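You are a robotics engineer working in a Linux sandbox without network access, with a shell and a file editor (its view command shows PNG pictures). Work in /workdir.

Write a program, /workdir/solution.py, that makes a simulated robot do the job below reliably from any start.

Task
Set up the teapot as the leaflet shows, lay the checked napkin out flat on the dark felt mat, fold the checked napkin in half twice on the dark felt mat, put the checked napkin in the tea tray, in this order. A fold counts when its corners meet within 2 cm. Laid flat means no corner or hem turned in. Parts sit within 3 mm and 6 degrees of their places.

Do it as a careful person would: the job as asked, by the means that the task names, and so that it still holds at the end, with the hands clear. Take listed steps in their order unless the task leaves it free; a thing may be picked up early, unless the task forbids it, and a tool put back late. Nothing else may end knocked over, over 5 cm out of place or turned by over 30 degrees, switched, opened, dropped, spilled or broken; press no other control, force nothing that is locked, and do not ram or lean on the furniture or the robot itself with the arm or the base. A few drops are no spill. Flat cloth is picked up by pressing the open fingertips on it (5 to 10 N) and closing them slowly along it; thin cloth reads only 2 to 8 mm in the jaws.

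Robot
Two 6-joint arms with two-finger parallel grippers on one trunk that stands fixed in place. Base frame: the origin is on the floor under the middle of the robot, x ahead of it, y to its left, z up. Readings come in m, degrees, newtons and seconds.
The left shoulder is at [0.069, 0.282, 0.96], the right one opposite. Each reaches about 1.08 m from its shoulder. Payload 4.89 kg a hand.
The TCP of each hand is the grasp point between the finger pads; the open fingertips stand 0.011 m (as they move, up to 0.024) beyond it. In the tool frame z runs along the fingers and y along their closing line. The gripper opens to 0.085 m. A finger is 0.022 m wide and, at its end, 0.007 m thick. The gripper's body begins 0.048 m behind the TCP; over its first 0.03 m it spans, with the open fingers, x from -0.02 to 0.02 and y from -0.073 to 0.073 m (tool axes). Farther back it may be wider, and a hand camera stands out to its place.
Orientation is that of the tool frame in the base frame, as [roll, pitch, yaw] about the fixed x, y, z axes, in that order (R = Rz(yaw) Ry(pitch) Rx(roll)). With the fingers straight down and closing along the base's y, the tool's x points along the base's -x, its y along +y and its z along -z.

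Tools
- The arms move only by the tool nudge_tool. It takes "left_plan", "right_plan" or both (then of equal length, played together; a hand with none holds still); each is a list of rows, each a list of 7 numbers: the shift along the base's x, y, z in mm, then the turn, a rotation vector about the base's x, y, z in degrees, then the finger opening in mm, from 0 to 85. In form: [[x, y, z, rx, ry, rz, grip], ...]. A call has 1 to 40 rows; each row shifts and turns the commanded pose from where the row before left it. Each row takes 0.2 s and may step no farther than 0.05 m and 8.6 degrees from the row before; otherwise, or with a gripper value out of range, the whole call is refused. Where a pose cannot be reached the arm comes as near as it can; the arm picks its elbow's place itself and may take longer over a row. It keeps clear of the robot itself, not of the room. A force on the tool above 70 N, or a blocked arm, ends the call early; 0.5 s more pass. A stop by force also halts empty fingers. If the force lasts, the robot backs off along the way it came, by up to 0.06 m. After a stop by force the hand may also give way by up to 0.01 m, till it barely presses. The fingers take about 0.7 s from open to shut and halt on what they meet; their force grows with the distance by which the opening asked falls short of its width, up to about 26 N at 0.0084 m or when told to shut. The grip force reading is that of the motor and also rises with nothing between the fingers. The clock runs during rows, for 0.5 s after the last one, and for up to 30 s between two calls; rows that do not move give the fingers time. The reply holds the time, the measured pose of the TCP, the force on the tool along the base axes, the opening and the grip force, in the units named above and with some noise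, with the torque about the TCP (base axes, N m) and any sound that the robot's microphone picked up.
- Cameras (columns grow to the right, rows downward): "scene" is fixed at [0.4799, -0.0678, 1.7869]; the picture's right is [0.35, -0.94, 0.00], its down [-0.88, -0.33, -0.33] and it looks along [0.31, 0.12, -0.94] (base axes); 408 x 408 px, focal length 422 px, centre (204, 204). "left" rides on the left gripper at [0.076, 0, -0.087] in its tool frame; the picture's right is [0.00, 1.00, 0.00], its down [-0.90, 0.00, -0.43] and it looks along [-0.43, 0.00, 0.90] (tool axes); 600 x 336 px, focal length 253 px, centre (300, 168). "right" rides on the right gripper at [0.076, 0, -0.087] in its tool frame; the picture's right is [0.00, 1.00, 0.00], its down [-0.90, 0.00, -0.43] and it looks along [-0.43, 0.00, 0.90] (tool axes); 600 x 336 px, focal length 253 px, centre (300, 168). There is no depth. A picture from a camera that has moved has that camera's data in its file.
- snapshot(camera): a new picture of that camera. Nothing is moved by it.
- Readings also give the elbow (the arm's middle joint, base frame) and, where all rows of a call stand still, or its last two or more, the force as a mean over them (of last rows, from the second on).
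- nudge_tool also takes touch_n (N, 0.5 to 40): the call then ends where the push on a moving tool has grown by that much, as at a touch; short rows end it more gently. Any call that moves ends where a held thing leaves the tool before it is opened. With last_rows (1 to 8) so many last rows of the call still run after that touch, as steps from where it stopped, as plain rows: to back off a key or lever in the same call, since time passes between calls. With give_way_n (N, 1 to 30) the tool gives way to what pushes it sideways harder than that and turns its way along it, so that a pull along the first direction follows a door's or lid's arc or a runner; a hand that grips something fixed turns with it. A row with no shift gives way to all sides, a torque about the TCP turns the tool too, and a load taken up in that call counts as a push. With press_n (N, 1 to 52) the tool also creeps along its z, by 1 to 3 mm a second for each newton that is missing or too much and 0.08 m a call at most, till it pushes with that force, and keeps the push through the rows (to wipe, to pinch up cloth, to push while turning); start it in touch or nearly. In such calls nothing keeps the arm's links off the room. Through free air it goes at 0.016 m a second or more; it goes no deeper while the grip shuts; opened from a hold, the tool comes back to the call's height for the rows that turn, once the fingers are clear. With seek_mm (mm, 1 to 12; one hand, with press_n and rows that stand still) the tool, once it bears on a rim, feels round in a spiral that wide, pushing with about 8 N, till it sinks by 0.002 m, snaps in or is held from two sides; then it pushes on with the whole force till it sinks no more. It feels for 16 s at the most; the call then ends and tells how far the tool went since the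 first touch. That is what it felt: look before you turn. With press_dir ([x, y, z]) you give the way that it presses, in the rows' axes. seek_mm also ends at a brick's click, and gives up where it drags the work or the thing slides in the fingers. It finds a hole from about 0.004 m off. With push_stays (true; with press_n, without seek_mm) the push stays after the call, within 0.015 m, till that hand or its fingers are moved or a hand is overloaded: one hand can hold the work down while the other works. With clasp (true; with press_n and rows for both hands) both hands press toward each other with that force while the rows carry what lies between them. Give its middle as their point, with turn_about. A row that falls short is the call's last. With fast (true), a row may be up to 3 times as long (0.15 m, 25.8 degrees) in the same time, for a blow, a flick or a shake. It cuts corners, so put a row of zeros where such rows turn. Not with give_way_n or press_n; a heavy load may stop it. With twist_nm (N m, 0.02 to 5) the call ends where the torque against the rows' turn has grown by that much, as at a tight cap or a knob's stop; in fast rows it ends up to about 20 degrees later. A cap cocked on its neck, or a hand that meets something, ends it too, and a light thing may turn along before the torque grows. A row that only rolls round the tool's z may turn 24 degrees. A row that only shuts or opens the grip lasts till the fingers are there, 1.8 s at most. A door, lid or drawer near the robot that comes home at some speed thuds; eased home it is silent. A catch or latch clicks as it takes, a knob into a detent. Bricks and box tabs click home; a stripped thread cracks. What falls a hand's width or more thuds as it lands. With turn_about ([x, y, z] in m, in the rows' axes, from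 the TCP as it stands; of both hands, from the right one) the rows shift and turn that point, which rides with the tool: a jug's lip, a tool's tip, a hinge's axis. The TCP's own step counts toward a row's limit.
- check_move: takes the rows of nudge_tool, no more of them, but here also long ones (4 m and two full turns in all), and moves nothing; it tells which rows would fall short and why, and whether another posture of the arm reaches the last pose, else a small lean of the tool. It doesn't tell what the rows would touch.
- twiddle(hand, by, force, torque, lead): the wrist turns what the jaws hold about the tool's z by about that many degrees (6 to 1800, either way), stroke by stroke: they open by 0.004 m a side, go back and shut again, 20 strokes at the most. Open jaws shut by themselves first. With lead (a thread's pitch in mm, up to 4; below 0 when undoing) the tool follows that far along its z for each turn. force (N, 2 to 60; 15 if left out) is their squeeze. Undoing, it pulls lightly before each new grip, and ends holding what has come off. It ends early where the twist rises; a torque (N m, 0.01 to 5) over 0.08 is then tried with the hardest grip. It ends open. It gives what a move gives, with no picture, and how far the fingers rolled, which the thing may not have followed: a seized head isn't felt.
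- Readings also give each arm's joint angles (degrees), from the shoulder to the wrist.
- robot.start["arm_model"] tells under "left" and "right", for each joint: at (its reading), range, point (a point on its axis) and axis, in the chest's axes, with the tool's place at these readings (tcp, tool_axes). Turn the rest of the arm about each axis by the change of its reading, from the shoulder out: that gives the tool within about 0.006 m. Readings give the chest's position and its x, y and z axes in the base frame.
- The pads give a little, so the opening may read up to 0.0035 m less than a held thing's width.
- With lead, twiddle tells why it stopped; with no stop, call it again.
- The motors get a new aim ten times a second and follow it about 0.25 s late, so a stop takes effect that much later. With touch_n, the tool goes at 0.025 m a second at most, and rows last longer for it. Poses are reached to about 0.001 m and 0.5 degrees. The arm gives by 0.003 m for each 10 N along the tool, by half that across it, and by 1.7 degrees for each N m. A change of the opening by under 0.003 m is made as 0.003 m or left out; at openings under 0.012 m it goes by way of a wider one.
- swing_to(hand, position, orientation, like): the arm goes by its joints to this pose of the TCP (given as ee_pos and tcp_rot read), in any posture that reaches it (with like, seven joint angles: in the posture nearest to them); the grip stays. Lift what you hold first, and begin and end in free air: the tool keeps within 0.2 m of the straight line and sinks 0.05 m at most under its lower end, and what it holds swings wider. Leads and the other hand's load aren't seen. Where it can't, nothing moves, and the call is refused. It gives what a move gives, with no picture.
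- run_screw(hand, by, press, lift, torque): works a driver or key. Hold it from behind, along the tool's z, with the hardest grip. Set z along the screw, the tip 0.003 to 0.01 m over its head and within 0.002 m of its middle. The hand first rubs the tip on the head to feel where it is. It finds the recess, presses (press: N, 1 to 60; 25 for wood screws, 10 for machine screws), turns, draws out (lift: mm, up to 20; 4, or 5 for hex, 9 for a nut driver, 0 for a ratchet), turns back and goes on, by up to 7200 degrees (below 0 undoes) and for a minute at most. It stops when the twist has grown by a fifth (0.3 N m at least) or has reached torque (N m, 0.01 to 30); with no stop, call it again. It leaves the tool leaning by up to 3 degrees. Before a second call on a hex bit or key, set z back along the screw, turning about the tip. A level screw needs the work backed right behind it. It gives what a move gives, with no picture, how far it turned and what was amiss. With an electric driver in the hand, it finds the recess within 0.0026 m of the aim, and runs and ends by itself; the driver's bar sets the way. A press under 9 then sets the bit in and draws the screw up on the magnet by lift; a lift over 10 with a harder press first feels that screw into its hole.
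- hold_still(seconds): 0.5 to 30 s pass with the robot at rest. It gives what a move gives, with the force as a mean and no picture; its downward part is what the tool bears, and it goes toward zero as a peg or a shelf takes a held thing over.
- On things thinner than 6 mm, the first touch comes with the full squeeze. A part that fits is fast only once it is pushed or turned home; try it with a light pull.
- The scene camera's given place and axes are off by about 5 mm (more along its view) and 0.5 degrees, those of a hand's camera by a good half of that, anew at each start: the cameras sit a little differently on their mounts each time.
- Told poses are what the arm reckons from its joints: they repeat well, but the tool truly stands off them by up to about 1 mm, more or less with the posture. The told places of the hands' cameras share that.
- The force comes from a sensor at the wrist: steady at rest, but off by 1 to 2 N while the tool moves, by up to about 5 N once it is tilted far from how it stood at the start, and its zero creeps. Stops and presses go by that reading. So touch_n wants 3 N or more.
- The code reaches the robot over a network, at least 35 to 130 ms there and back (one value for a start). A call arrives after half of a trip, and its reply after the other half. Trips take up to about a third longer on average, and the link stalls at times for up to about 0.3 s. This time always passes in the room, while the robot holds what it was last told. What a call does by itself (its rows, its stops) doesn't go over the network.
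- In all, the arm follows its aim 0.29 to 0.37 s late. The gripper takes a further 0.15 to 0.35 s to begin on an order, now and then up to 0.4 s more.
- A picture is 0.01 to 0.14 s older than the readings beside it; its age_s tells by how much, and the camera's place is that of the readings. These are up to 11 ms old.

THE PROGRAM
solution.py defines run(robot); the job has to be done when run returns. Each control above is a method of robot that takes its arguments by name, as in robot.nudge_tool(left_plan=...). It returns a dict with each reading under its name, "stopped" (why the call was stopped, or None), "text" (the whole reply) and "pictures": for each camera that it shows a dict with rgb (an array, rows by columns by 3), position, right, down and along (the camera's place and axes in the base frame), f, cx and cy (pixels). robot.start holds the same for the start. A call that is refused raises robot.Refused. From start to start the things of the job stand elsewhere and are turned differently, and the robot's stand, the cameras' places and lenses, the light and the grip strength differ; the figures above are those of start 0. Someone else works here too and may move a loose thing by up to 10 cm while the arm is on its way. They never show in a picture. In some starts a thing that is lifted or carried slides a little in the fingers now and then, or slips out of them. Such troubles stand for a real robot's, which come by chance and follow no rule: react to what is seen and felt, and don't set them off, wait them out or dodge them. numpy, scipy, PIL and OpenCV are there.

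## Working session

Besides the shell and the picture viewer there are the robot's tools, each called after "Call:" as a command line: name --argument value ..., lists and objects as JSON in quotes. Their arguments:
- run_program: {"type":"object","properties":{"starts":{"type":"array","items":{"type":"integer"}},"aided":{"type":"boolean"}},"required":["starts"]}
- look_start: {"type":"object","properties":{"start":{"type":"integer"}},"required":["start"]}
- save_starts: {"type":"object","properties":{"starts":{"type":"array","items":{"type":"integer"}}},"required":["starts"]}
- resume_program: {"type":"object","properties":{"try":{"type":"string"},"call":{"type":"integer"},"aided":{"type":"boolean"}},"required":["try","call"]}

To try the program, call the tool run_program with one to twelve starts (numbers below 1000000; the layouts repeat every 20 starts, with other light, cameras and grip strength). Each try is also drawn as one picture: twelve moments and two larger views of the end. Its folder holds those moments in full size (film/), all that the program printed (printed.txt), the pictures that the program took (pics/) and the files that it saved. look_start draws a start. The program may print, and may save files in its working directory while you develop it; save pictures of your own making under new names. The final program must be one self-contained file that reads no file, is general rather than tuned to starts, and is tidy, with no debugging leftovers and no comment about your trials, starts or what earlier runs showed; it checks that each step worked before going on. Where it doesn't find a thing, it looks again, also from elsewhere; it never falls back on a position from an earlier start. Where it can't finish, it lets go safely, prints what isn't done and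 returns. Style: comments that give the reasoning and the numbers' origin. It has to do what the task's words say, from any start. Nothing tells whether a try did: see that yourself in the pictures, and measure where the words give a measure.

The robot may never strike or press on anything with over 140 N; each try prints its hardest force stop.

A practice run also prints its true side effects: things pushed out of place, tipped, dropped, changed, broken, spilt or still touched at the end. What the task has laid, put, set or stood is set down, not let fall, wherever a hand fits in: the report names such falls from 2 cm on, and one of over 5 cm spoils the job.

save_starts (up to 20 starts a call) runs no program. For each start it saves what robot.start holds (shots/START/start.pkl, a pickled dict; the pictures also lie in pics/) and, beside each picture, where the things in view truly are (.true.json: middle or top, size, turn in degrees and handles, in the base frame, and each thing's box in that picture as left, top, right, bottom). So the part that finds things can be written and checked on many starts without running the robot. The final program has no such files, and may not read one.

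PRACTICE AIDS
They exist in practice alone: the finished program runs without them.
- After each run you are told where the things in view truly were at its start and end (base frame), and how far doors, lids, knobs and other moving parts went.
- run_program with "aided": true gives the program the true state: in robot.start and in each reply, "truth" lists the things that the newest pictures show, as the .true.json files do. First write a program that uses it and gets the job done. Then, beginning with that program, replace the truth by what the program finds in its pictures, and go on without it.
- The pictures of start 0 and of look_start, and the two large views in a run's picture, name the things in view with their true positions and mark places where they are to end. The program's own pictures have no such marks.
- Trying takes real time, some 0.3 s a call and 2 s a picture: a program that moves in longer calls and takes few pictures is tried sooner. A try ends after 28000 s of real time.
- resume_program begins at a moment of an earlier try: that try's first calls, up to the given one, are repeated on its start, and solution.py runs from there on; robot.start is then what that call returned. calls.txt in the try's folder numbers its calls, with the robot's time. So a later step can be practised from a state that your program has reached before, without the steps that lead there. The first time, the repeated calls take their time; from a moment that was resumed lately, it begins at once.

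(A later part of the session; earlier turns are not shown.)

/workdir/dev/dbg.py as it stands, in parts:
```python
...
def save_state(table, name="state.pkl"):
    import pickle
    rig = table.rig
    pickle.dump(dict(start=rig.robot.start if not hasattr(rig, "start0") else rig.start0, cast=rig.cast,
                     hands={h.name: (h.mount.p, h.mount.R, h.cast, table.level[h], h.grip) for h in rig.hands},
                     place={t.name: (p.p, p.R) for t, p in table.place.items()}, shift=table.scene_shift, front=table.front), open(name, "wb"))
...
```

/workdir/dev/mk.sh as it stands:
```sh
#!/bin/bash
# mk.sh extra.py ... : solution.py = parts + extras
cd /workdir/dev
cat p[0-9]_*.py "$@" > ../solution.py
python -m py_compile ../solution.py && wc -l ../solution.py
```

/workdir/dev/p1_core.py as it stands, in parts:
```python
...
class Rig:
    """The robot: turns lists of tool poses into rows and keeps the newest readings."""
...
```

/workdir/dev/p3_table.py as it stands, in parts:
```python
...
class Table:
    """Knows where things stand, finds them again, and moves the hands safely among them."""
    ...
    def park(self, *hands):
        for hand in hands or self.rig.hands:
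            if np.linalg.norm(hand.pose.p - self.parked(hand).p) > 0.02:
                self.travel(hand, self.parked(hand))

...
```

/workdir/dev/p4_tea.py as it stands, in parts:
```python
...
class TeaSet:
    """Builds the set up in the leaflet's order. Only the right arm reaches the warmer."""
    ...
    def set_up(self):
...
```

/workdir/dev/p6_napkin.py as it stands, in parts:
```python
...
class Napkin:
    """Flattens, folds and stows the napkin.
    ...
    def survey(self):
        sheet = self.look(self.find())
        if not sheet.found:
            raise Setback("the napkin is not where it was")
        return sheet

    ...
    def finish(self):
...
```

```bash
cd /workdir/dev; cat > e8.py <<'EOF'
class TimeUp(Exception): pass
_nudge = Rig.nudge
LIMIT = 1250
def _limited(self, plans, **o):
    if self.reading["time_s"] > LIMIT: raise TimeUp()
    return _nudge(self, plans, **o)
Rig.nudge = _limited
def run(robot):
    import traceback
    rig = Rig(robot); table = Table(rig)
    try:
        table.survey()
        TeaSet(table).set_up()
        save_state(table)
        print("TEA DONE", rig.reading["time_s"])
        Napkin(table).finish()
        print("ALL DONE", rig.reading["time_s"])
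        table.park()
    except (Stuck, TimeUp) as e:
        print("STUCK", repr(e))
    except Exception:
        print(traceback.format_exc())
EOF
./mk.sh dbg.py e8.py
```

```text
1972 ../solution.py
```

Call:
run_program --starts '[0,2,3,4,5,7,8,10,11,13,14,15]' --aided true

```text
start 0: the program ran to its end; ended at 1111 s after 584 calls; force stops 0; side effects: none; picture: runs/065_start0/film.png
truly, at the start (base frame, m): tealight glass middle [0.765, -0.06, 0.749], turned -12.0 degrees; tealight middle [0.672, -0.007, 0.751], turned 19.0 degrees; warmer cross middle [0.703, 0.22, 0.75], turned 25.0 degrees; teapot middle [0.952, 0.131, 0.781], turned -160.0 degrees; tea infuser middle [0.86, -0.037, 0.773], turned 97.0 degrees; teapot lid middle [0.784, 0.054, 0.759], turned -47.0 degrees; checked napkin middle [0.793, 0.402, 0.757], its own corners [[0.72, 0.49, 0.741], [0.764, 0.375, 0.743], [0.844, 0.32, 0.784], [0.82, 0.459, 0.741]], 30% lying open; dark felt mat top [0.828, 0.07, 0.743], turned 180.0 degrees; tea tray top [0.843, -0.26, 0.746], turned 180.0 degrees; tea tray middle [0.843, -0.26, 0.752], turned -90.0 degrees
truly, at the end (base frame, m): tealight glass middle [0.97, -0.261, 0.758], turned -30.0 degrees; tealight middle [0.97, -0.261, 0.764], turned -4.0 degrees; warmer cross middle [0.971, -0.261, 0.789], turned 0.0 degrees; teapot middle [0.971, -0.259, 0.834], turned -90.0 degrees; tea infuser middle [0.97, -0.261, 0.852], turned 83.0 degrees; teapot lid middle [0.971, -0.261, 0.891], turned -71.0 degrees; checked napkin middle [0.777, -0.252, 0.75], its own corners [[0.709, -0.187, 0.748], [0.722, -0.199, 0.764], [0.711, -0.193, 0.747], [0.71, -0.188, 0.747]], 26% lying open; dark felt mat top [0.828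, 0.07, 0.743], turned 180.0 degrees; tea tray top [0.843, -0.26, 0.746], turned 180.0 degrees
p.float64(0.87)] 0
89touch t 965.5 open 0.98 K [[704, -74, 747], [969, -64, 756], [975, 200, 744], [698, 200, 744]] tips [[836, 184, 745], [841, -56, 747]] w [44.9, 44.9]
shut [('left', 2.0, 25.8), ('right', 2.0, 19.6)]
91drape t 979.3 open 0.17 K [[988, 72, 770], [1004, 96, 788], [810, 280, 778], [814, 275, 773]] tips [[813, 258, 891], [981, 87, 893]] w [2.0, 2.0]
92look t 996.5 open 0.51 top 0.757 K [[953, 36, 744], [942, 35, 757], [764, 233, 749], [763, 233, 748]] near 17.0 all 274.0
93look t 1004.8 open 0.51 top 0.757 K [[953, 36, 744], [942, 35, 757], [764, 233, 749], [763, 233, 748]] near 17.0 all 274.0
folded? [0.1415 0.2774] 0.494 44.214 [0.8101 0.0884 0.7423]
94drag t 1019.7 open 0.51 K [[951, 37, 744], [935, 35, 758], [764, 223, 750], [762, 228, 753]] tips [[420, 450, 1000], [776, 56, 745]] w [84.7, 70.4]
95close t 1024.1 open 0.51 top 0.758 K [[951, 37, 744], [935, 35, 758], [764, 224, 749], [762, 229, 751]] near 21.0 all 270.0
edge right [-1.5703 -1.4549 -0.9617]
96close t 1030.2 open 0.51 top 0.758 K [[951, 37, 744], [935, 35, 758], [764, 224, 749], [762, 229, 751]] near 21.0 all 270.0
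edge left [5.8916 6.3335 6.6823]
97touch t 1034.6 open 0.51 K [[951, 37, 744], [935, 35, 758], [764, 224, 749], [762, 229, 751]] tips [[850, 127, 746], [767, 45, 748]] w [47.9, 47.9]
shut [('right', 2.0, 4.2), ('left', 3.7, 26.0)]
99f2 t 1047.1 open 0.46 K [[942, 48, 744], [926, 45, 756], [772, 216, 748], [771, 220, 749]] tips [[849, 126, 747], [768, 46, 748]] w [3.7, 2.0]
101drape t 1053.7 open 0.12 K [[966, 63, 768], [982, 49, 786], [944, 63, 773], [944, 64, 771]] tips [[952, 60, 890], [953, -54, 892]] w [3.7, 2.0]
102look t 1071.4 open 0.26 top 0.765 K [[901, 68, 744], [890, 56, 760], [895, 61, 744], [902, 66, 744]] near 17.0 all 23.0
folded? [0.1417 0.1435] 0.25 89.245 [ 0.8324 -0.0006  0.7423]
103nip t 1086.5 open 0.26 K [[901, 68, 744], [890, 55, 760], [895, 61, 744], [902, 66, 744]] tips [[420, 449, 999], [775, 20, 746]] w [85.3, 13.3]
shut [('right', 4.4, 5.0)]
104nip t 1089.4 open 0.25 K [[900, 67, 744], [889, 55, 760], [895, 61, 744], [901, 66, 744]] tips [[420, 449, 999], [777, 20, 747]] w [85.3, 4.4]
105stow t 1095.4 open 0.24 K [[734, 14, 745], [742, -1, 759], [736, 7, 744], [735, 14, 744]] tips [[420, 449, 999], [745, -109, 786]] w [85.3, 4.1]
106look t 1108.1 open 0.26 top 0.77 K [[709, -187, 748], [722, -199, 764], [711, -193, 747], [710, -188, 747]] near 21.0 all 24.0
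folded? [0.1415 0.1442] 0.248 1.382 [ 0.7802 -0.2558  0.7477]
ALL DONE 1108.1

start 2: the program ran to its end; ended at 666 s after 374 calls; force stops 0; side effects: none; picture: runs/065_start2/film.png
truly, at the start (base frame, m): tealight glass middle [0.927, -0.132, 0.749], turned 135.0 degrees; tealight middle [0.686, -0.18, 0.751], turned -68.0 degrees; warmer cross middle [0.661, -0.021, 0.75], turned 125.0 degrees; teapot middle [0.962, -0.008, 0.781], turned 20.0 degrees; tea infuser middle [0.807, -0.158, 0.773], turned 4.0 degrees; teapot lid middle [0.793, -0.004, 0.759], turned -169.0 degrees; checked napkin middle [0.885, 0.279, 0.758], its own corners [[0.853, 0.394, 0.741], [0.839, 0.276, 0.743], [0.888, 0.16, 0.741], [0.915, 0.322, 0.741]], 32% lying open; dark felt mat top [0.828, -0.03, 0.743], turned 180.0 degrees; tea tray top [0.843, -0.36, 0.746], turned 180.0 degrees; tea tray middle [0.843, -0.36, 0.752], turned -90.0 degrees; tea warmer middle [0.971, -0.36, 0.768], turned -90.0 degrees
truly, at the end (base frame, m): tealight glass middle [0.971, -0.36, 0.758], turned 120.0 degrees; warmer cross middle [0.97, -0.36, 0.789], turned 90.0 degrees; teapot middle [0.97, -0.359, 0.834], turned -89.0 degrees; tea infuser middle [0.971, -0.361, 0.852], turned -12.0 degrees; teapot lid middle [0.972, -0.36, 0.891], turned 165.0 degrees; checked napkin middle [0.77, -0.35, 0.748], its own corners [[0.7, -0.282, 0.747], [0.703, -0.281, 0.747], [0.699, -0.3, 0.758], [0.704, -0.296, 0.747]], 29% lying open; dark felt mat top [0.828, -0.03, 0.743], turned 180.0 degrees; tea tray top [0.843, -0.36, 0.746], turned 180.0 degrees
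] 0
33touch t 530.5 open 1.0 K [[685, 147, 747], [655, -128, 748], [932, -158, 747], [959, 113, 749]] tips [[822, 114, 745], [796, -126, 748]] w [44.8, 44.8]
shut [('left', 2.0, 20.5), ('right', 2.0, 21.1)]
35drape t 546.5 open 0.18 K [[774, 167, 773], [985, -6, 771], [1008, 14, 778], [791, 183, 779]] tips [[793, 164, 892], [981, 13, 894]] w [2.0, 2.0]
36look t 564.2 open 0.52 top 0.749 K [[746, 132, 744], [961, -39, 744], [962, -40, 747], [745, 132, 747]] near 3.0 all 277.0
37look t 575.3 open 0.52 top 0.749 K [[746, 132, 744], [961, -39, 744], [962, -40, 747], [745, 132, 747]] near 3.0 all 277.0
folded? [0.141  0.2794] 0.496 51.356 [ 0.8113 -0.0072  0.7457]
38drag t 584.8 open 0.53 K [[745, 129, 744], [958, -39, 744], [953, -43, 753], [746, 124, 748]] tips [[421, 450, 987], [782, -44, 746]] w [16.0, 70.8]
39close t 588.8 open 0.53 top 0.754 K [[745, 129, 744], [958, -39, 744], [954, -43, 753], [745, 124, 748]] near 11.0 all 271.0
edge right [-3.1326 -2.3541 -1.686 ]
40close t 595.6 open 0.53 top 0.754 K [[745, 129, 744], [958, -39, 744], [954, -43, 753], [745, 124, 748]] near 11.0 all 271.0
edge left [2.7421 3.5032 4.7882]
41touch t 599.9 open 0.53 K [[745, 129, 744], [958, -39, 744], [954, -43, 753], [745, 124, 748]] tips [[847, 37, 748], [773, -55, 750]] w [48.4, 48.4]
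shut [('right', 2.0, 20.5), ('left', 2.8, 21.0)]
43f2 t 607.4 open 0.45 K [[757, 119, 744], [946, -31, 744], [943, -34, 747], [755, 110, 747]] tips [[846, 36, 746], [774, -54, 748]] w [2.8, 2.0]
45drape t 613.6 open 0.11 K [[956, -2, 767], [956, -15, 768], [973, -21, 779], [946, -16, 772]] tips [[954, -8, 891], [954, -125, 894]] w [2.8, 2.0]
46look t 630.7 open 0.27 top 0.762 K [[900, -4, 744], [902, -8, 744], [890, -5, 755], [888, -12, 744]] near 13.0 all 17.0
folded? [0.1435 0.1471] 0.255 91.485 [ 0.8306 -0.0756  0.7457]
47nip t 641.0 open 0.26 K [[900, -4, 744], [902, -8, 744], [889, -5, 755], [888, -12, 744]] tips [[420, 450, 986], [771, -57, 746]] w [15.6, 10.8]
shut [('right', 2.0, 20.8)]
48nip t 643.7 open 0.25 K [[900, -5, 744], [902, -8, 744], [889, -5, 754], [888, -12, 744]] tips [[420, 450, 986], [772, -56, 746]] w [15.6, 2.0]
49stow t 650.0 open 0.26 K [[720, -82, 744], [723, -81, 744], [713, -98, 754], [723, -96, 744]] tips [[420, 450, 986], [735, -213, 787]] w [15.6, 2.0]
50look t 662.2 open 0.29 top 0.764 K [[700, -282, 747], [703, -281, 747], [699, -300, 758], [704, -296, 747]] near 13.0 all 22.0
folded? [0.1441 0.1537] 0.26 1.877 [ 0.7717 -0.3543  0.7487]
ALL DONE 662.2

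start 3: the program ran to its end; ended at 1254 s after 641 calls; force stops 0; side effects: none; picture: runs/065_start3/film.png
truly, at the start (base frame, m): tealight glass middle [0.712, -0.075, 0.749], turned 95.0 degrees; tealight middle [0.748, -0.198, 0.751], turned -11.0 degrees; warmer cross middle [0.742, 0.103, 0.75], turned -165.0 degrees; teapot middle [0.949, -0.011, 0.781], turned 2.0 degrees; tea infuser middle [0.919, -0.175, 0.773], turned 117.0 degrees; teapot lid middle [0.811, -0.122, 0.759], turned -95.0 degrees; checked napkin middle [0.782, 0.302, 0.757], its own corners [[0.75, 0.406, 0.741], [0.749, 0.27, 0.743], [0.795, 0.205, 0.741], [0.832, 0.363, 0.741]], 30% lying open; dark felt mat top [0.828, -0.03, 0.743], turned 180.0 degrees; tea tray top [0.843, -0.36, 0.746], turned 180.0 degrees; tea tray middle [0.843, -0.36, 0.752], turned -90.0 degrees; tea warmer middle [0.971, -0.36, 0.768], turned -90.0 degrees
truly, at the end (base frame, m): teapot middle [0.97, -0.359, 0.834], turned -90.0 degrees; teapot lid middle [0.971, -0.36, 0.891], turned -113.0 degrees; checked napkin middle [0.845, -0.033, 0.75], its own corners [[0.971, 0.086, 0.757], [0.972, -0.136, 0.744], [0.783, -0.13, 0.744], [0.719, 0.095, 0.744]], 72% lying open; dark felt mat top [0.828, -0.03, 0.743], turned 180.0 degrees; tea tray top [0.843, -0.36, 0.746], turned 180.0 degrees; tea tray middle [0.843, -0.36, 0.752], turned -90.0 degrees; tea warmer middle [0.97, -0.36, 0.768], turned -90.0 degrees; tea set leaflet middle [1.179, -0.028, 0.873], turned -90.0 degrees
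 top 0.79 K [[723, 239, 761], [698, 326, 748], [736, 258, 751], [830, 160, 741]] near 134.0 all 212.0
starting on the napkin again: a corner could not be pinched up
86look t 1122.6 open 0.3 top 0.795 K [[722, 223, 759], [695, 319, 741], [734, 240, 748], [833, 153, 741]] near 132.0 all 216.0
87close t 1129.1 open 0.3 top 0.795 K [[722, 223, 759], [695, 319, 741], [734, 240, 748], [833, 153, 741]] near 132.0 all 216.0
88touch t 1133.8 open 0.3 K [[722, 223, 759], [695, 319, 741], [734, 240, 748], [833, 153, 741]] tips [[806, 172, 745], [419, -450, 987]] w [42.3, 40.0]
shut [('left', 8.4, 24.5)]
89look t 1160.2 open 0.48 top 0.776 K [[779, 195, 747], [690, 38, 744], [771, 200, 741], [764, 345, 741]] near 180.0 all 316.0
90close t 1166.3 open 0.46 top 0.78 K [[779, 196, 746], [690, 38, 744], [771, 200, 741], [765, 325, 741]] near 181.0 all 297.0
91touch t 1170.9 open 0.46 K [[779, 196, 746], [690, 38, 744], [771, 200, 741], [765, 325, 741]] tips [[743, 320, 759], [689, 69, 746]] w [2.8, 42.0]
shut [('right', 2.8, 17.1)]
92hang t 1189.5 open 0.24 K [[971, -26, 829], [929, -206, 992], [972, -29, 828], [955, 123, 966]] tips [[929, 115, 983], [929, -177, 982]] w [2.8, 2.0]
94hang t 1193.8 open 0.42 K [[848, -33, 744], [682, -206, 762], [843, -14, 745], [704, 125, 744]] tips [[678, 113, 756], [678, -176, 755]] w [3.6, 2.0]
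96look t 1203.0 open 0.43 top 0.773 K [[847, -33, 744], [682, -206, 762], [843, -15, 747], [692, 128, 751]] near 240.0 all 334.0
97close t 1211.5 open 0.43 top 0.772 K [[848, -33, 744], [693, -196, 762], [843, -15, 748], [693, 127, 750]] near 226.0 all 323.0
98touch t 1216.2 open 0.43 K [[848, -33, 744], [693, -196, 762], [843, -15, 748], [693, 127, 750]] tips [[814, -38, 748], [689, -166, 754]] w [42.0, 2.0]
shut [('left', 2.0, 35.8)]
99hang t 1228.4 open 0.13 K [[698, 84, 1080], [701, -140, 1078], [748, -134, 823], [733, 104, 831]] tips [[698, 60, 1055], [698, -122, 1052]] w [2.0, 2.0]
101hang t 1233.2 open 0.68 K [[964, 84, 776], [967, -140, 772], [782, -130, 744], [719, 95, 744]] tips [[948, 60, 755], [948, -122, 755]] w [2.0, 2.0]
103look t 1248.2 open 0.72 top 0.777 K [[971, 86, 757], [972, -136, 744], [783, -130, 744], [719, 95, 744]] near 234.0 all 343.0
flat? 0.707 0.208 0.015 True [np.float64(0.93), 0.0, 0.0, np.float64(0.81)] 0
smooth -1 -2.916 0.026 [ 0.7957 -0.0119  0.7439] [array([-0.0539,  0.0387,  0.    ]), array([-0.0758, -0.0299, -0.    ])] [np.float64(0.926588149066445), 0.0, 0.0, np.float64(0.8129755796895615)]
STUCK TimeUp()

start 4: the program ran to its end; ended at 693 s after 402 calls; force stops 0; side effects: none; picture: runs/065_start4/film.png
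truly, at the start (base frame, m): tealight glass middle [0.647, -0.201, 0.749], turned -111.0 degrees; tealight middle [0.833, -0.253, 0.751], turned -98.0 degrees; warmer cross middle [0.73, -0.063, 0.75], turned -102.0 degrees; teapot middle [0.942, -0.09, 0.781], turned 131.0 degrees; tea infuser middle [0.747, -0.221, 0.773], turned 59.0 degrees; teapot lid middle [0.948, -0.255, 0.759], turned 104.0 degrees; checked napkin middle [0.815, 0.193, 0.757], its own corners [[0.764, 0.285, 0.743], [0.777, 0.164, 0.743], [0.816, 0.112, 0.743], [0.869, 0.241, 0.741]], 30% lying open; dark felt mat top [0.828, -0.13, 0.743], turned -180.0 degrees; tea tray top [0.843, -0.46, 0.746], turned -180.0 degrees
truly, at the end (base frame, m): warmer cross middle [0.971, -0.459, 0.789], turned -90.0 degrees; teapot middle [0.971, -0.459, 0.834], turned -90.0 degrees; tea infuser middle [0.97, -0.46, 0.852], turned 41.0 degrees; teapot lid middle [0.971, -0.459, 0.891], turned 96.0 degrees; checked napkin middle [0.77, -0.451, 0.748], its own corners [[0.699, -0.394, 0.747], [0.698, -0.391, 0.748], [0.698, -0.4, 0.756], [0.704, -0.399, 0.746]], 27% lying open; dark felt mat top [0.828, -0.13, 0.743], turned -180.0 degrees; tea tray top [0.843, -0.46, 0.746], turned -180.0 degrees
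 open 0.99 K [[695, 33, 744], [688, -240, 753], [964, -250, 749], [966, 18, 752]] tips [[832, 10, 747], [825, -230, 746]] w [44.8, 45.2]
shut [('left', 2.0, 29.7), ('right', 2.4, 6.9)]
36drape t 573.2 open 0.16 K [[760, 80, 777], [975, -77, 770], [997, -64, 776], [771, 87, 781]] tips [[773, 64, 893], [975, -62, 892]] w [2.0, 2.4]
37look t 591.4 open 0.53 top 0.754 K [[724, 24, 744], [960, -115, 744], [963, -118, 749], [729, 23, 754]] near 11.0 all 278.0
38look t 599.5 open 0.53 top 0.754 K [[724, 24, 744], [960, -115, 744], [963, -118, 749], [729, 23, 754]] near 11.0 all 278.0
folded? [0.1405 0.2823] 0.499 58.383 [ 0.808  -0.1036  0.7445]
39drag t 609.1 open 0.52 K [[724, 21, 744], [957, -116, 744], [954, -118, 750], [731, 15, 755]] tips [[419, 449, 986], [783, -143, 745]] w [15.9, 70.0]
40close t 613.2 open 0.52 top 0.755 K [[724, 21, 744], [957, -116, 744], [955, -118, 750], [731, 16, 755]] near 14.0 all 270.0
edge right [-3.1212 -2.7112 -2.2645]
41close t 620.1 open 0.52 top 0.755 K [[724, 21, 744], [957, -116, 744], [955, -118, 750], [731, 16, 755]] near 14.0 all 270.0
edge left [2.9254 3.5392 4.4105]
42touch t 624.7 open 0.52 K [[724, 21, 744], [957, -116, 744], [955, -118, 750], [731, 16, 754]] tips [[837, -56, 749], [776, -156, 748]] w [48.0, 48.0]
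shut [('right', 2.0, 29.9), ('left', 2.7, 29.8)]
44f2 t 632.2 open 0.45 K [[740, 13, 744], [945, -113, 744], [943, -114, 747], [746, 7, 754]] tips [[837, -56, 747], [776, -154, 749]] w [2.7, 2.0]
46drape t 638.4 open 0.1 K [[953, -76, 769], [958, -78, 770], [983, -79, 780], [945, -83, 774]] tips [[953, -79, 892], [953, -195, 892]] w [2.4, 1.6]
47look t 655.6 open 0.26 top 0.763 K [[898, -75, 744], [901, -75, 745], [894, -74, 753], [891, -80, 743]] near 10.0 all 12.0
folded? [0.1423 0.1456] 0.254 90.555 [ 0.8299 -0.1432  0.7445]
48nip t 666.0 open 0.26 K [[898, -75, 744], [901, -75, 745], [894, -74, 753], [891, -80, 743]] tips [[421, 449, 987], [770, -124, 748]] w [15.6, 13.6]
shut [('right', 4.4, 30.0)]
49nip t 669.1 open 0.25 K [[897, -75, 744], [900, -75, 745], [894, -74, 753], [890, -80, 743]] tips [[420, 449, 987], [774, -124, 751]] w [15.6, 4.4]
50stow t 676.0 open 0.25 K [[715, -186, 744], [715, -183, 745], [712, -192, 752], [719, -194, 743]] tips [[421, 449, 987], [742, -309, 785]] w [15.6, 2.0]
51look t 689.9 open 0.27 top 0.759 K [[699, -394, 747], [698, -391, 748], [698, -400, 756], [704, -399, 746]] near 11.0 all 12.0
folded? [0.1429 0.1486] 0.253 7.458 [ 0.7727 -0.4553  0.7475]
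ALL DONE 689.9

start 5: the program ran to its end; ended at 1157 s after 600 calls; force stops 0; side effects: none; picture: runs/065_start5/film.png
truly, at the start (base frame, m): tealight glass middle [0.698, -0.155, 0.749], turned 68.0 degrees; tealight middle [0.727, -0.084, 0.751], turned -179.0 degrees; warmer cross middle [0.779, 0.058, 0.75], turned -91.0 degrees; teapot middle [0.927, 0.021, 0.781], turned -106.0 degrees; tea infuser middle [0.808, -0.121, 0.773], turned -174.0 degrees; teapot lid middle [0.928, -0.162, 0.759], turned -149.0 degrees; checked napkin middle [0.785, 0.303, 0.759], its own corners [[0.717, 0.389, 0.766], [0.751, 0.278, 0.743], [0.798, 0.203, 0.741], [0.827, 0.344, 0.742]], 28% lying open; dark felt mat top [0.828, -0.03, 0.743], turned 180.0 degrees; tea tray top [0.843, -0.36, 0.746], turned 180.0 degrees; tea tray middle [0.843, -0.36, 0.752], turned -90.0 degrees
truly, at the end (base frame, m): tealight glass middle [0.97, -0.36, 0.758], turned 48.0 degrees; tealight middle [0.97, -0.36, 0.764], turned 172.0 degrees; warmer cross middle [0.971, -0.36, 0.789], turned -90.0 degrees; teapot middle [0.97, -0.358, 0.834], turned -89.0 degrees; tea infuser middle [0.97, -0.36, 0.852], turned 170.0 degrees; teapot lid middle [0.971, -0.359, 0.891], turned -161.0 degrees; checked napkin middle [0.85, -0.032, 0.745], its own corners [[0.98, 0.109, 0.75], [0.706, 0.097, 0.744], [0.731, -0.119, 0.744], [0.978, -0.154, 0.764]], 95% lying open; dark felt mat top [0.828, -0.03, 0.743], turned 180.0 degrees; tea tray top [0.843, -0.36, 0.746], turned 180.0 degrees
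64(0.92), np.float64(0.89)] 0
smooth -1 6.0 0.007 [ 0.8334 -0.0203  0.7446] [array([-0.0194,  0.0227,  0.    ]), array([-0.0342, -0.0298,  0.    ])] [np.float64(0.9668527000616383), np.float64(0.9111164851287097), np.float64(0.9225995141102632), np.float64(0.887930391862905)]
105drag t 1081.7 open 0.94 K [[961, 111, 750], [690, 89, 743], [740, -122, 750], [979, -149, 765]] tips [[699, 88, 743], [726, -155, 744]] w [0.0, 0.0]
107look t 1090.0 open 0.94 top 0.765 K [[961, 111, 750], [690, 83, 744], [735, -121, 749], [979, -149, 765]] near 261.0 all 371.0
flat? 0.93 0.238 0.007 True [np.float64(0.96), np.float64(0.89), np.float64(0.93), np.float64(0.88)] 0
smooth 1 5.304 0.004 [ 0.8522 -0.0306  0.7446] [array([0.0129, 0.0064, 0.    ]), array([ 0.0064, -0.0011,  0.    ])] [np.float64(0.960839054907222), np.float64(0.8928083959646693), np.float64(0.9312823403517831), np.float64(0.8835399493073914)]
108drag t 1103.0 open 0.95 K [[973, 117, 745], [699, 86, 744], [746, -114, 744], [994, -158, 754]] tips [[961, 102, 744], [985, -142, 747]] w [0.0, 0.0]
110look t 1114.2 open 0.95 top 0.767 K [[972, 115, 749], [699, 86, 744], [746, -114, 744], [983, -148, 764]] near 264.0 all 369.0
flat? 0.929 0.233 0.006 True [np.float64(0.95), np.float64(0.86), np.float64(0.93), np.float64(0.87)] 0
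smooth -1 4.538 0.006 [ 0.829  -0.018   0.7446] [array([-0.0197,  0.0213,  0.    ]), array([-0.0315, -0.0249,  0.    ])] [np.float64(0.9499035012022459), np.float64(0.8619895467742212), np.float64(0.9349863740670894), np.float64(0.868771286794211)]
111drag t 1126.0 open 0.95 K [[962, 106, 750], [692, 95, 743], [735, -120, 746], [968, -154, 764]] tips [[697, 94, 743], [717, -150, 744]] w [0.0, 0.0]
113look t 1134.2 open 0.94 top 0.765 K [[962, 106, 750], [691, 91, 744], [729, -117, 744], [967, -155, 764]] near 261.0 all 370.0
flat? 0.929 0.24 0.007 True [np.float64(0.97), np.float64(0.85), np.float64(0.94), np.float64(0.86)] 0
smooth 1 2.832 0.005 [ 0.8522 -0.0303  0.7446] [array([0.0192, 0.0059, 0.    ]), array([ 0.0128, -0.001 ,  0.    ])] [np.float64(0.9671699804218711), np.float64(0.8500837846167876), np.float64(0.9393721150881604), np.float64(0.8619634169695984)]
114drag t 1146.7 open 0.95 K [[981, 110, 748], [706, 97, 744], [731, -119, 744], [986, -160, 760]] tips [[968, 99, 745], [978, -146, 746]] w [0.0, 0.0]
116look t 1156.3 open 0.95 top 0.765 K [[980, 109, 750], [706, 97, 744], [731, -119, 744], [978, -154, 764]] near 263.0 all 371.0
STUCK Stuck('the napkin does not lie flat')

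start 7: the program ran to its end; ended at 102 s after 55 calls; force stops 0; side effects: none; picture: runs/065_start7/film.png
truly, at the start (base frame, m): tealight glass middle [0.668, -0.081, 0.749], turned 130.0 degrees; tealight middle [1.001, -0.109, 0.751], turned 118.0 degrees; warmer cross middle [0.752, 0.076, 0.75], turned 114.0 degrees; teapot middle [0.948, 0.077, 0.781], turned -155.0 degrees; tea infuser middle [0.911, -0.114, 0.773], turned -136.0 degrees; teapot lid middle [0.789, -0.079, 0.759], turned 61.0 degrees; checked napkin middle [0.816, 0.335, 0.758], its own corners [[0.718, 0.397, 0.741], [0.789, 0.305, 0.743], [0.846, 0.247, 0.741], [0.857, 0.427, 0.741]], 32% lying open; dark felt mat top [0.828, -0.03, 0.743], turned 180.0 degrees; tea tray top [0.843, -0.36, 0.746], turned 180.0 degrees; tea tray middle [0.843, -0.36, 0.752], turned -90.0 degrees
truly, at the end (base frame, m): tealight glass middle [0.668, -0.081, 0.749], turned 130.0 degrees; tealight middle [1.001, -0.109, 0.751], turned 118.0 degrees; warmer cross middle [0.752, 0.076, 0.75], turned 114.0 degrees; teapot middle [0.948, 0.077, 0.781], turned -155.0 degrees; tea infuser middle [0.911, -0.114, 0.773], turned -136.0 degrees; teapot lid middle [0.789, -0.079, 0.759], turned 61.0 degrees; checked napkin middle [0.816, 0.335, 0.758], its own corners [[0.718, 0.397, 0.741], [0.789, 0.305, 0.743], [0.846, 0.247, 0.741], [0.857, 0.427, 0.741]], 32% lying open; dark felt mat top [0.828, -0.03, 0.743], turned 180.0 degrees; tea tray top [0.843, -0.36, 0.746], turned 180.0 degrees; tea tray middle [0.843, -0.36, 0.752], turned -90.0 degrees; tea warmer middle [0.971, -0.36, 0.768], turned -90.0 degrees
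cal left 0.95 [0.0005 0.0002 0.0023] [array([ 0.828 , -0.0424,  0.7673]), array([ 0.8285, -0.0317,  0.7662])] -0.049 0.047
cal right 0.889 [-0.002   0.0014  0.0051] [array([ 0.8279, -0.0612,  0.7423]), array([ 0.8279, -0.0591,  0.7421])] -0.061 0.032
measure warmer [ 0.9707 -0.36    0.7473] 0.0 0.101 0.915
warmer [ 0.9708 -0.36    0.7473] -0.062 [0.5613 0.1954]
measure tealight glass None 0.55
measure tealight glass None 0.55
measure tealight glass None 0.55
measure tealight glass None 0.55
measure tealight glass None 0.55
measure tealight glass None 0.55
measure tealight glass None 0.55
measure tealight glass None 0.55
STUCK Stuck('the tealight glass is not to be found')

start 8: the program ran to its end; ended at 870 s after 690 calls; force stops 0; side effects: none; picture: runs/065_start8/film.png
truly, at the start (base frame, m): tealight glass middle [0.67, -0.046, 0.749], turned 72.0 degrees; tealight middle [0.829, -0.07, 0.751], turned 175.0 degrees; warmer cross middle [0.748, 0.065, 0.75], turned -90.0 degrees; teapot middle [0.93, 0.078, 0.781], turned 158.0 degrees; tea infuser middle [0.922, -0.088, 0.773], turned -173.0 degrees; teapot lid middle [0.779, -0.152, 0.759], turned -84.0 degrees; checked napkin middle [0.805, 0.324, 0.759], its own corners [[0.777, 0.434, 0.741], [0.749, 0.311, 0.742], [0.784, 0.226, 0.741], [0.874, 0.367, 0.741]], 30% lying open; dark felt mat top [0.828, -0.03, 0.743], turned 180.0 degrees; tea tray top [0.843, -0.36, 0.746], turned 180.0 degrees; tea tray middle [0.843, -0.36, 0.752], turned -90.0 degrees
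truly, at the end (base frame, m): warmer cross middle [0.97, -0.368, 0.797], turned -91.0 degrees; teapot middle [0.972, -0.362, 0.842], turned -89.0 degrees; tea infuser middle [0.922, -0.088, 0.773], turned -173.0 degrees; teapot lid middle [0.779, -0.152, 0.759], turned -84.0 degrees; checked napkin middle [0.805, 0.324, 0.759], its own corners [[0.777, 0.434, 0.741], [0.749, 0.311, 0.742], [0.784, 0.226, 0.741], [0.874, 0.367, 0.741]], 30% lying open; dark felt mat top [0.828, -0.03, 0.743], turned 180.0 degrees; tea tray top [0.844, -0.362, 0.746], turned 180.0 degrees; tea warmer middle [0.976, -0.372, 0.768], turned -94.0 degrees; tea tray middle [0.844, -0.362, 0.752], turned -90.0 degrees; tea set leaflet middle [1.175, -0.053, 0.873], turned -92.0 degrees
.0186] -0.123 0.999 0.899
insert teapot gap 5.631 tilt 0.175 slack 0.02
refit teapot [ 0.4929 -1.1273  2.7251] -0.049 0.672 0.871
insert teapot gap 8.037 tilt 0.383 slack 0.019
refit teapot [-0.3817 -2.2046  1.202 ] -0.194 1.67 0.83
insert teapot gap 8.002 tilt 0.223 slack 0.019
refit teapot [ 0.168  -1.2692  0.4718] -0.089 1.339 0.867
insert teapot gap 7.999 tilt 0.426 slack 0.022
refit teapot [ 0.9022 -2.2687  0.9499] 0.16 1.971 0.847
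insert teapot gap 7.45 tilt 0.369 slack 0.019
refit teapot [-0.583  -2.2974  1.1729] 0.07 1.685 0.855
insert teapot gap 7.693 tilt 0.698 slack 0.022
refit teapot [ 2.3413 -3.1848  3.6218] 0.519 0.416 0.638
sits teapot [ 2.3413 -3.1848  3.6218] 0.519 0.416
refit teapot [-2.2383 -1.8559  5.3697] -0.428 1.079 0.853
take teapot right 3.54 5 6.3 None
refit teapot [-0.0587  0.4663 -0.4729] -0.181 0.555 0.867
refit teapot [ 0.0937  0.0095 -0.0669] -0.01 1.05 0.844
insert teapot gap 5.73 tilt 0.239 slack 0.018
refit teapot [ 1.2193 -0.9251  2.7969] 0.368 0.592 0.851
insert teapot gap 8.082 tilt 0.237 slack 0.015
refit teapot [-0.2094 -2.4076  1.3817] -0.038 1.898 0.878
insert teapot gap 8.08 tilt 0.253 slack 0.014
refit teapot [ 0.7729 -0.7029  0.587 ] 0.16 0.799 0.865
insert teapot gap 8.337 tilt 0.486 slack 0.013
refit teapot [ 1.2492 -0.9609  0.2621] 0.286 1.083 0.843
insert teapot gap 7.966 tilt 0.686 slack 0.01
refit teapot [-0.0193 -1.719   0.681 ] -0.13 1.698 0.852
insert teapot gap 7.726 tilt 0.578 slack 0.01
refit teapot [ 2.1938 -2.5589  3.8657] 0.036 0.858 0.677
sits teapot [ 2.1938 -2.5589  3.8657] 0.036 0.858
refit teapot [-1.9371 -0.768   4.6546] -0.041 1.022 0.873
take teapot right 3.58 5 6.9 None
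refit teapot [-0.0112  0.5283 -0.1224] -1.076 0.769 0.863
refit teapot [ 0.3297 -0.0237  0.2093] -0.147 0.934 0.862
insert teapot gap 6.128 tilt 0.213 slack 0.016
refit teapot [ 0.9457 -1.0328  2.294 ] 0.164 0.802 0.877
insert teapot gap 7.946 tilt 0.233 slack 0.014
refit teapot [ 0.8218 -2.3388  1.3006] -0.093 2.205 0.846
insert teapot gap 8.102 tilt 0.572 slack 0.01
refit teapot [-0.5346 -1.8678  0.8482] 0.113 1.486 0.858
insert teapot gap 7.744 tilt 0.628 slack 0.015
refit teapot [ 0.7461 -1.8027  0.9206] 0.092 1.699 0.843
insert teapot gap 7.876 tilt 0.225 slack 0.012
refit teapot [ 1.9646 -2.0432  0.4116] 0.535 1.711 0.86
insert teapot gap 7.191 tilt 0.492 slack 0.008
refit teapot [ 2.3077 -2.2167  4.2972] 0.058 1.215 0.647
sits teapot [ 2.3077 -2.2167  4.2972] 0.058 1.215
STUCK Stuck('the teapot is not in its place')

start 10: the program ran to its end; ended at 1256 s after 686 calls; force stops 0; side effects: none; picture: runs/065_start10/film.png
truly, at the start (base frame, m): tealight glass middle [0.746, -0.104, 0.749], turned 79.0 degrees; tealight middle [0.743, -0.184, 0.751], turned -108.0 degrees; warmer cross middle [0.735, 0.061, 0.75], turned -54.0 degrees; teapot middle [0.934, 0.004, 0.781], turned -88.0 degrees; tea infuser middle [0.939, -0.146, 0.773], turned -177.0 degrees; teapot lid middle [0.861, -0.152, 0.759], turned -76.0 degrees; checked napkin middle [0.814, 0.241, 0.758], its own corners [[0.786, 0.351, 0.741], [0.784, 0.232, 0.743], [0.807, 0.132, 0.745], [0.854, 0.306, 0.741]], 32% lying open; dark felt mat top [0.828, -0.03, 0.743], turned 180.0 degrees; tea tray top [0.843, -0.36, 0.746], turned 180.0 degrees
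truly, at the end (base frame, m): tealight glass middle [0.97, -0.36, 0.758], turned 57.0 degrees; warmer cross middle [0.97, -0.36, 0.789], turned -90.0 degrees; teapot middle [0.969, -0.359, 0.834], turned -90.0 degrees; tea infuser middle [0.969, -0.36, 0.852], turned 169.0 degrees; teapot lid middle [0.97, -0.36, 0.891], turned -91.0 degrees; checked napkin middle [0.854, -0.051, 0.744], its own corners [[0.97, -0.201, 0.758], [0.998, 0.058, 0.755], [0.733, 0.1, 0.747], [0.724, -0.153, 0.744]], 98% lying open; tea tray top [0.843, -0.36, 0.746], turned 180.0 degrees; tea tray middle [0.843, -0.36, 0.752], turned -90.0 degrees; tea warmer middle [0.971, -0.36, 0.768], turned -90.0 degrees; tea set leaflet middle [1.17, -0.043, 0.873], turned -85.0 degrees
1148.7 open 0.43 K [[677, -204, 779], [834, -66, 755], [680, 148, 764], [732, -84, 744]] tips [[677, 116, 754], [677, -173, 756]] w [2.0, 2.5]
122look t 1157.4 open 0.44 top 0.781 K [[677, -204, 779], [834, -67, 755], [677, 151, 760], [732, -84, 744]] near 242.0 all 356.0
123close t 1164.9 open 0.44 top 0.782 K [[688, -194, 778], [834, -67, 755], [677, 151, 758], [733, -84, 746]] near 242.0 all 346.0
124touch t 1169.4 open 0.44 K [[688, -194, 778], [834, -67, 755], [677, 151, 758], [733, -84, 746]] tips [[790, -49, 745], [688, -163, 756]] w [42.0, 2.5]
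shut [('left', 2.7, 4.1)]
125hang t 1186.1 open 0.14 K [[685, -131, 1084], [727, 37, 1063], [649, 84, 866], [692, -116, 925]] tips [[697, 52, 1051], [697, -108, 1054]] w [1.5, 2.5]
127hang t 1190.8 open 0.6 K [[957, -131, 786], [967, 40, 744], [772, 143, 748], [803, -100, 744]] tips [[947, 52, 754], [946, -108, 756]] w [2.0, 2.5]
129look t 1205.8 open 0.65 top 0.767 K [[965, -140, 744], [973, 32, 744], [771, 143, 749], [803, -100, 744]] near 231.0 all 343.0
flat? 0.634 0.205 0.026 True [np.float64(0.95), 0.0, 0.0, np.float64(0.61)] 0
smooth -1 -5.861 0.073 [ 0.7929 -0.0033  0.746 ] [array([-0.0996,  0.0032,  0.    ]), array([-0.1404, -0.0284,  0.    ])] [np.float64(0.9545613592429817), 0.0, 0.0, np.float64(0.6083758338775654)]
130drag t 1219.1 open 0.97 K [[901, -179, 761], [941, 64, 754], [685, 129, 743], [673, -134, 744]] tips [[685, 132, 744], [660, -113, 745]] w [0.0, 0.0]
132look t 1227.2 open 0.96 top 0.761 K [[897, -183, 761], [935, 62, 754], [673, 118, 746], [665, -134, 744]] near 252.0 all 376.0
flat? 0.945 0.245 0.004 False [np.float64(0.96), 0.0, np.float64(0.85), np.float64(0.92)] 0
smooth 1 -6.0 0.033 [ 0.8519 -0.0533  0.746 ] [array([0.0659, 0.0001, 0.    ]), array([ 0.0712, -0.018 ,  0.    ])] [np.float64(0.9571836087635914), 0.0, np.float64(0.8476124000205303), np.float64(0.9222202150138947)]
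133drag t 1239.5 open 0.99 K [[972, -207, 746], [997, 60, 755], [733, 100, 747], [724, -153, 744]] tips [[986, 55, 748], [960, -188, 746]] w [0.0, 0.0]
135look t 1250.0 open 0.98 top 0.758 K [[970, -201, 758], [998, 58, 755], [733, 100, 747], [724, -153, 744]] near 261.0 all 383.0
flat? 0.966 0.258 0.006 True [np.float64(0.95), 0.0, np.float64(0.86), np.float64(0.89)] 0
smooth -1 -5.545 0.02 [ 0.8137 -0.0409  0.746 ] [array([-0.0419,  0.0082,  0.    ]), array([-0.0571, -0.001 ,  0.    ])] [np.float64(0.9504061102737955), 0.0, np.float64(0.8562229952032012), np.float64(0.8942093937119671)]
STUCK TimeUp()

start 11: the program ran to its end; ended at 1252 s after 641 calls; force stops 0; side effects: wj napkin is still touched; picture: runs/065_start11/film.png
truly, at the start (base frame, m): tealight glass middle [0.765, -0.11, 0.749], turned 86.0 degrees; tealight middle [0.715, -0.172, 0.751], turned 4.0 degrees; warmer cross middle [0.753, 0.022, 0.75], turned 163.0 degrees; teapot middle [0.908, 0.012, 0.781], turned -90.0 degrees; tea infuser middle [0.878, -0.174, 0.773], turned 168.0 degrees; teapot lid middle [1.004, -0.019, 0.759], turned 92.0 degrees; checked napkin middle [0.811, 0.293, 0.758], its own corners [[0.741, 0.373, 0.741], [0.78, 0.262, 0.743], [0.853, 0.218, 0.77], [0.821, 0.366, 0.741]], 28% lying open; dark felt mat top [0.828, -0.03, 0.743], turned -180.0 degrees; tea tray top [0.843, -0.36, 0.746], turned -180.0 degrees
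truly, at the end (base frame, m): warmer cross middle [0.97, -0.361, 0.789], turned 90.0 degrees; teapot middle [0.97, -0.359, 0.834], turned -89.0 degrees; tea infuser middle [0.971, -0.361, 0.852], turned 156.0 degrees; teapot lid middle [0.972, -0.361, 0.891], turned 75.0 degrees; checked napkin middle [0.809, -0.009, 0.746], its own corners [[0.946, -0.032, 0.746], [0.938, -0.036, 0.757], [0.755, 0.117, 0.749], [0.754, 0.118, 0.744]], 46% lying open; dark felt mat top [0.828, -0.03, 0.743], turned -180.0 degrees; tea tray top [0.843, -0.36, 0.746], turned -180.0 degrees; tea tray middle [0.843, -0.36, 0.752], turned -90.0 degrees; tea set leaflet middle [1.172, -0.076, 0.873], turned -90.0 degrees; tea warmer middle [0.971, -0.36, 0.768], turned -90.0 degrees
, array([0.0481, 0.0072, 0.    ])] [np.float64(0.9617885520286661), np.float64(0.7834313623114203), np.float64(0.9462874753600413), np.float64(0.9651183343362146)]
106drag t 1139.2 open 0.99 K [[705, -191, 747], [974, -184, 747], [961, 88, 746], [686, 77, 752]] tips [[945, 75, 746], [960, -171, 745]] w [0.0, 0.0]
108look t 1148.3 open 0.98 top 0.758 K [[705, -191, 747], [971, -184, 754], [960, 88, 748], [686, 77, 751]] near 272.0 all 386.0
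flat? 0.963 0.273 0.008 True [np.float64(0.95), np.float64(0.84), np.float64(0.93), np.float64(0.94)] 0
smooth -1 2.693 0.005 [ 0.8112 -0.0536  0.7435] [array([-0.0185,  0.0004,  0.    ]), array([-0.0255, -0.0006, -0.    ])] [np.float64(0.9515457123225382), np.float64(0.8366661967443088), np.float64(0.9281615111093462), np.float64(0.94341596028423)]
109drag t 1159.0 open 0.99 K [[676, -194, 743], [949, -188, 754], [945, 85, 747], [668, 79, 744]] tips [[685, 64, 744], [696, -182, 744]] w [0.0, 0.0]
111look t 1167.1 open 0.99 top 0.754 K [[677, -194, 744], [949, -188, 754], [945, 85, 747], [670, 78, 753]] near 273.0 all 387.0
flat? 0.972 0.276 0.008 True [np.float64(0.96), np.float64(0.96), np.float64(0.95), np.float64(0.94)] 0
112touch t 1179.2 open 0.99 K [[677, -194, 744], [949, -188, 754], [945, 85, 747], [670, 78, 753]] tips [[808, 65, 746], [815, -177, 745]] w [45.2, 45.2]
shut [('left', 2.0, 29.7), ('right', 2.0, 30.0)]
114drape t 1194.4 open 0.15 K [[996, 9, 772], [1011, 35, 783], [782, 184, 778], [775, 169, 776]] tips [[793, 163, 893], [980, 12, 891]] w [2.0, 2.0]
115look t 1212.1 open 0.52 top 0.759 K [[958, -42, 748], [954, -43, 759], [745, 134, 750], [744, 131, 744]] near 12.0 all 276.0
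116look t 1222.3 open 0.52 top 0.759 K [[958, -42, 748], [954, -43, 759], [745, 134, 750], [744, 131, 744]] near 12.0 all 276.0
folded? [0.1426 0.2816] 0.493 50.704 [ 0.8103 -0.0077  0.7435]
117drag t 1231.8 open 0.52 K [[954, -43, 750], [947, -45, 759], [745, 126, 752], [743, 127, 744]] tips [[420, 450, 986], [780, -46, 745]] w [16.0, 70.4]
118close t 1235.9 open 0.52 top 0.759 K [[954, -44, 750], [946, -48, 759], [745, 126, 751], [743, 127, 744]] near 13.0 all 272.0
edge right [-2.5048 -1.5246 -0.6946]
119close t 1242.7 open 0.52 top 0.759 K [[954, -44, 750], [946, -48, 759], [745, 126, 751], [743, 127, 744]] near 13.0 all 272.0
edge left [4.5119 5.0233 5.3493]
120touch t 1247.3 open 0.52 K [[954, -44, 750], [946, -48, 759], [745, 126, 752], [743, 127, 744]] tips [[847, 36, 749], [771, -55, 747]] w [48.4, 48.0]
STUCK TimeUp()

start 13: the program ran to its end; ended at 632 s after 362 calls; force stops 0; side effects: none; picture: runs/065_start13/film.png
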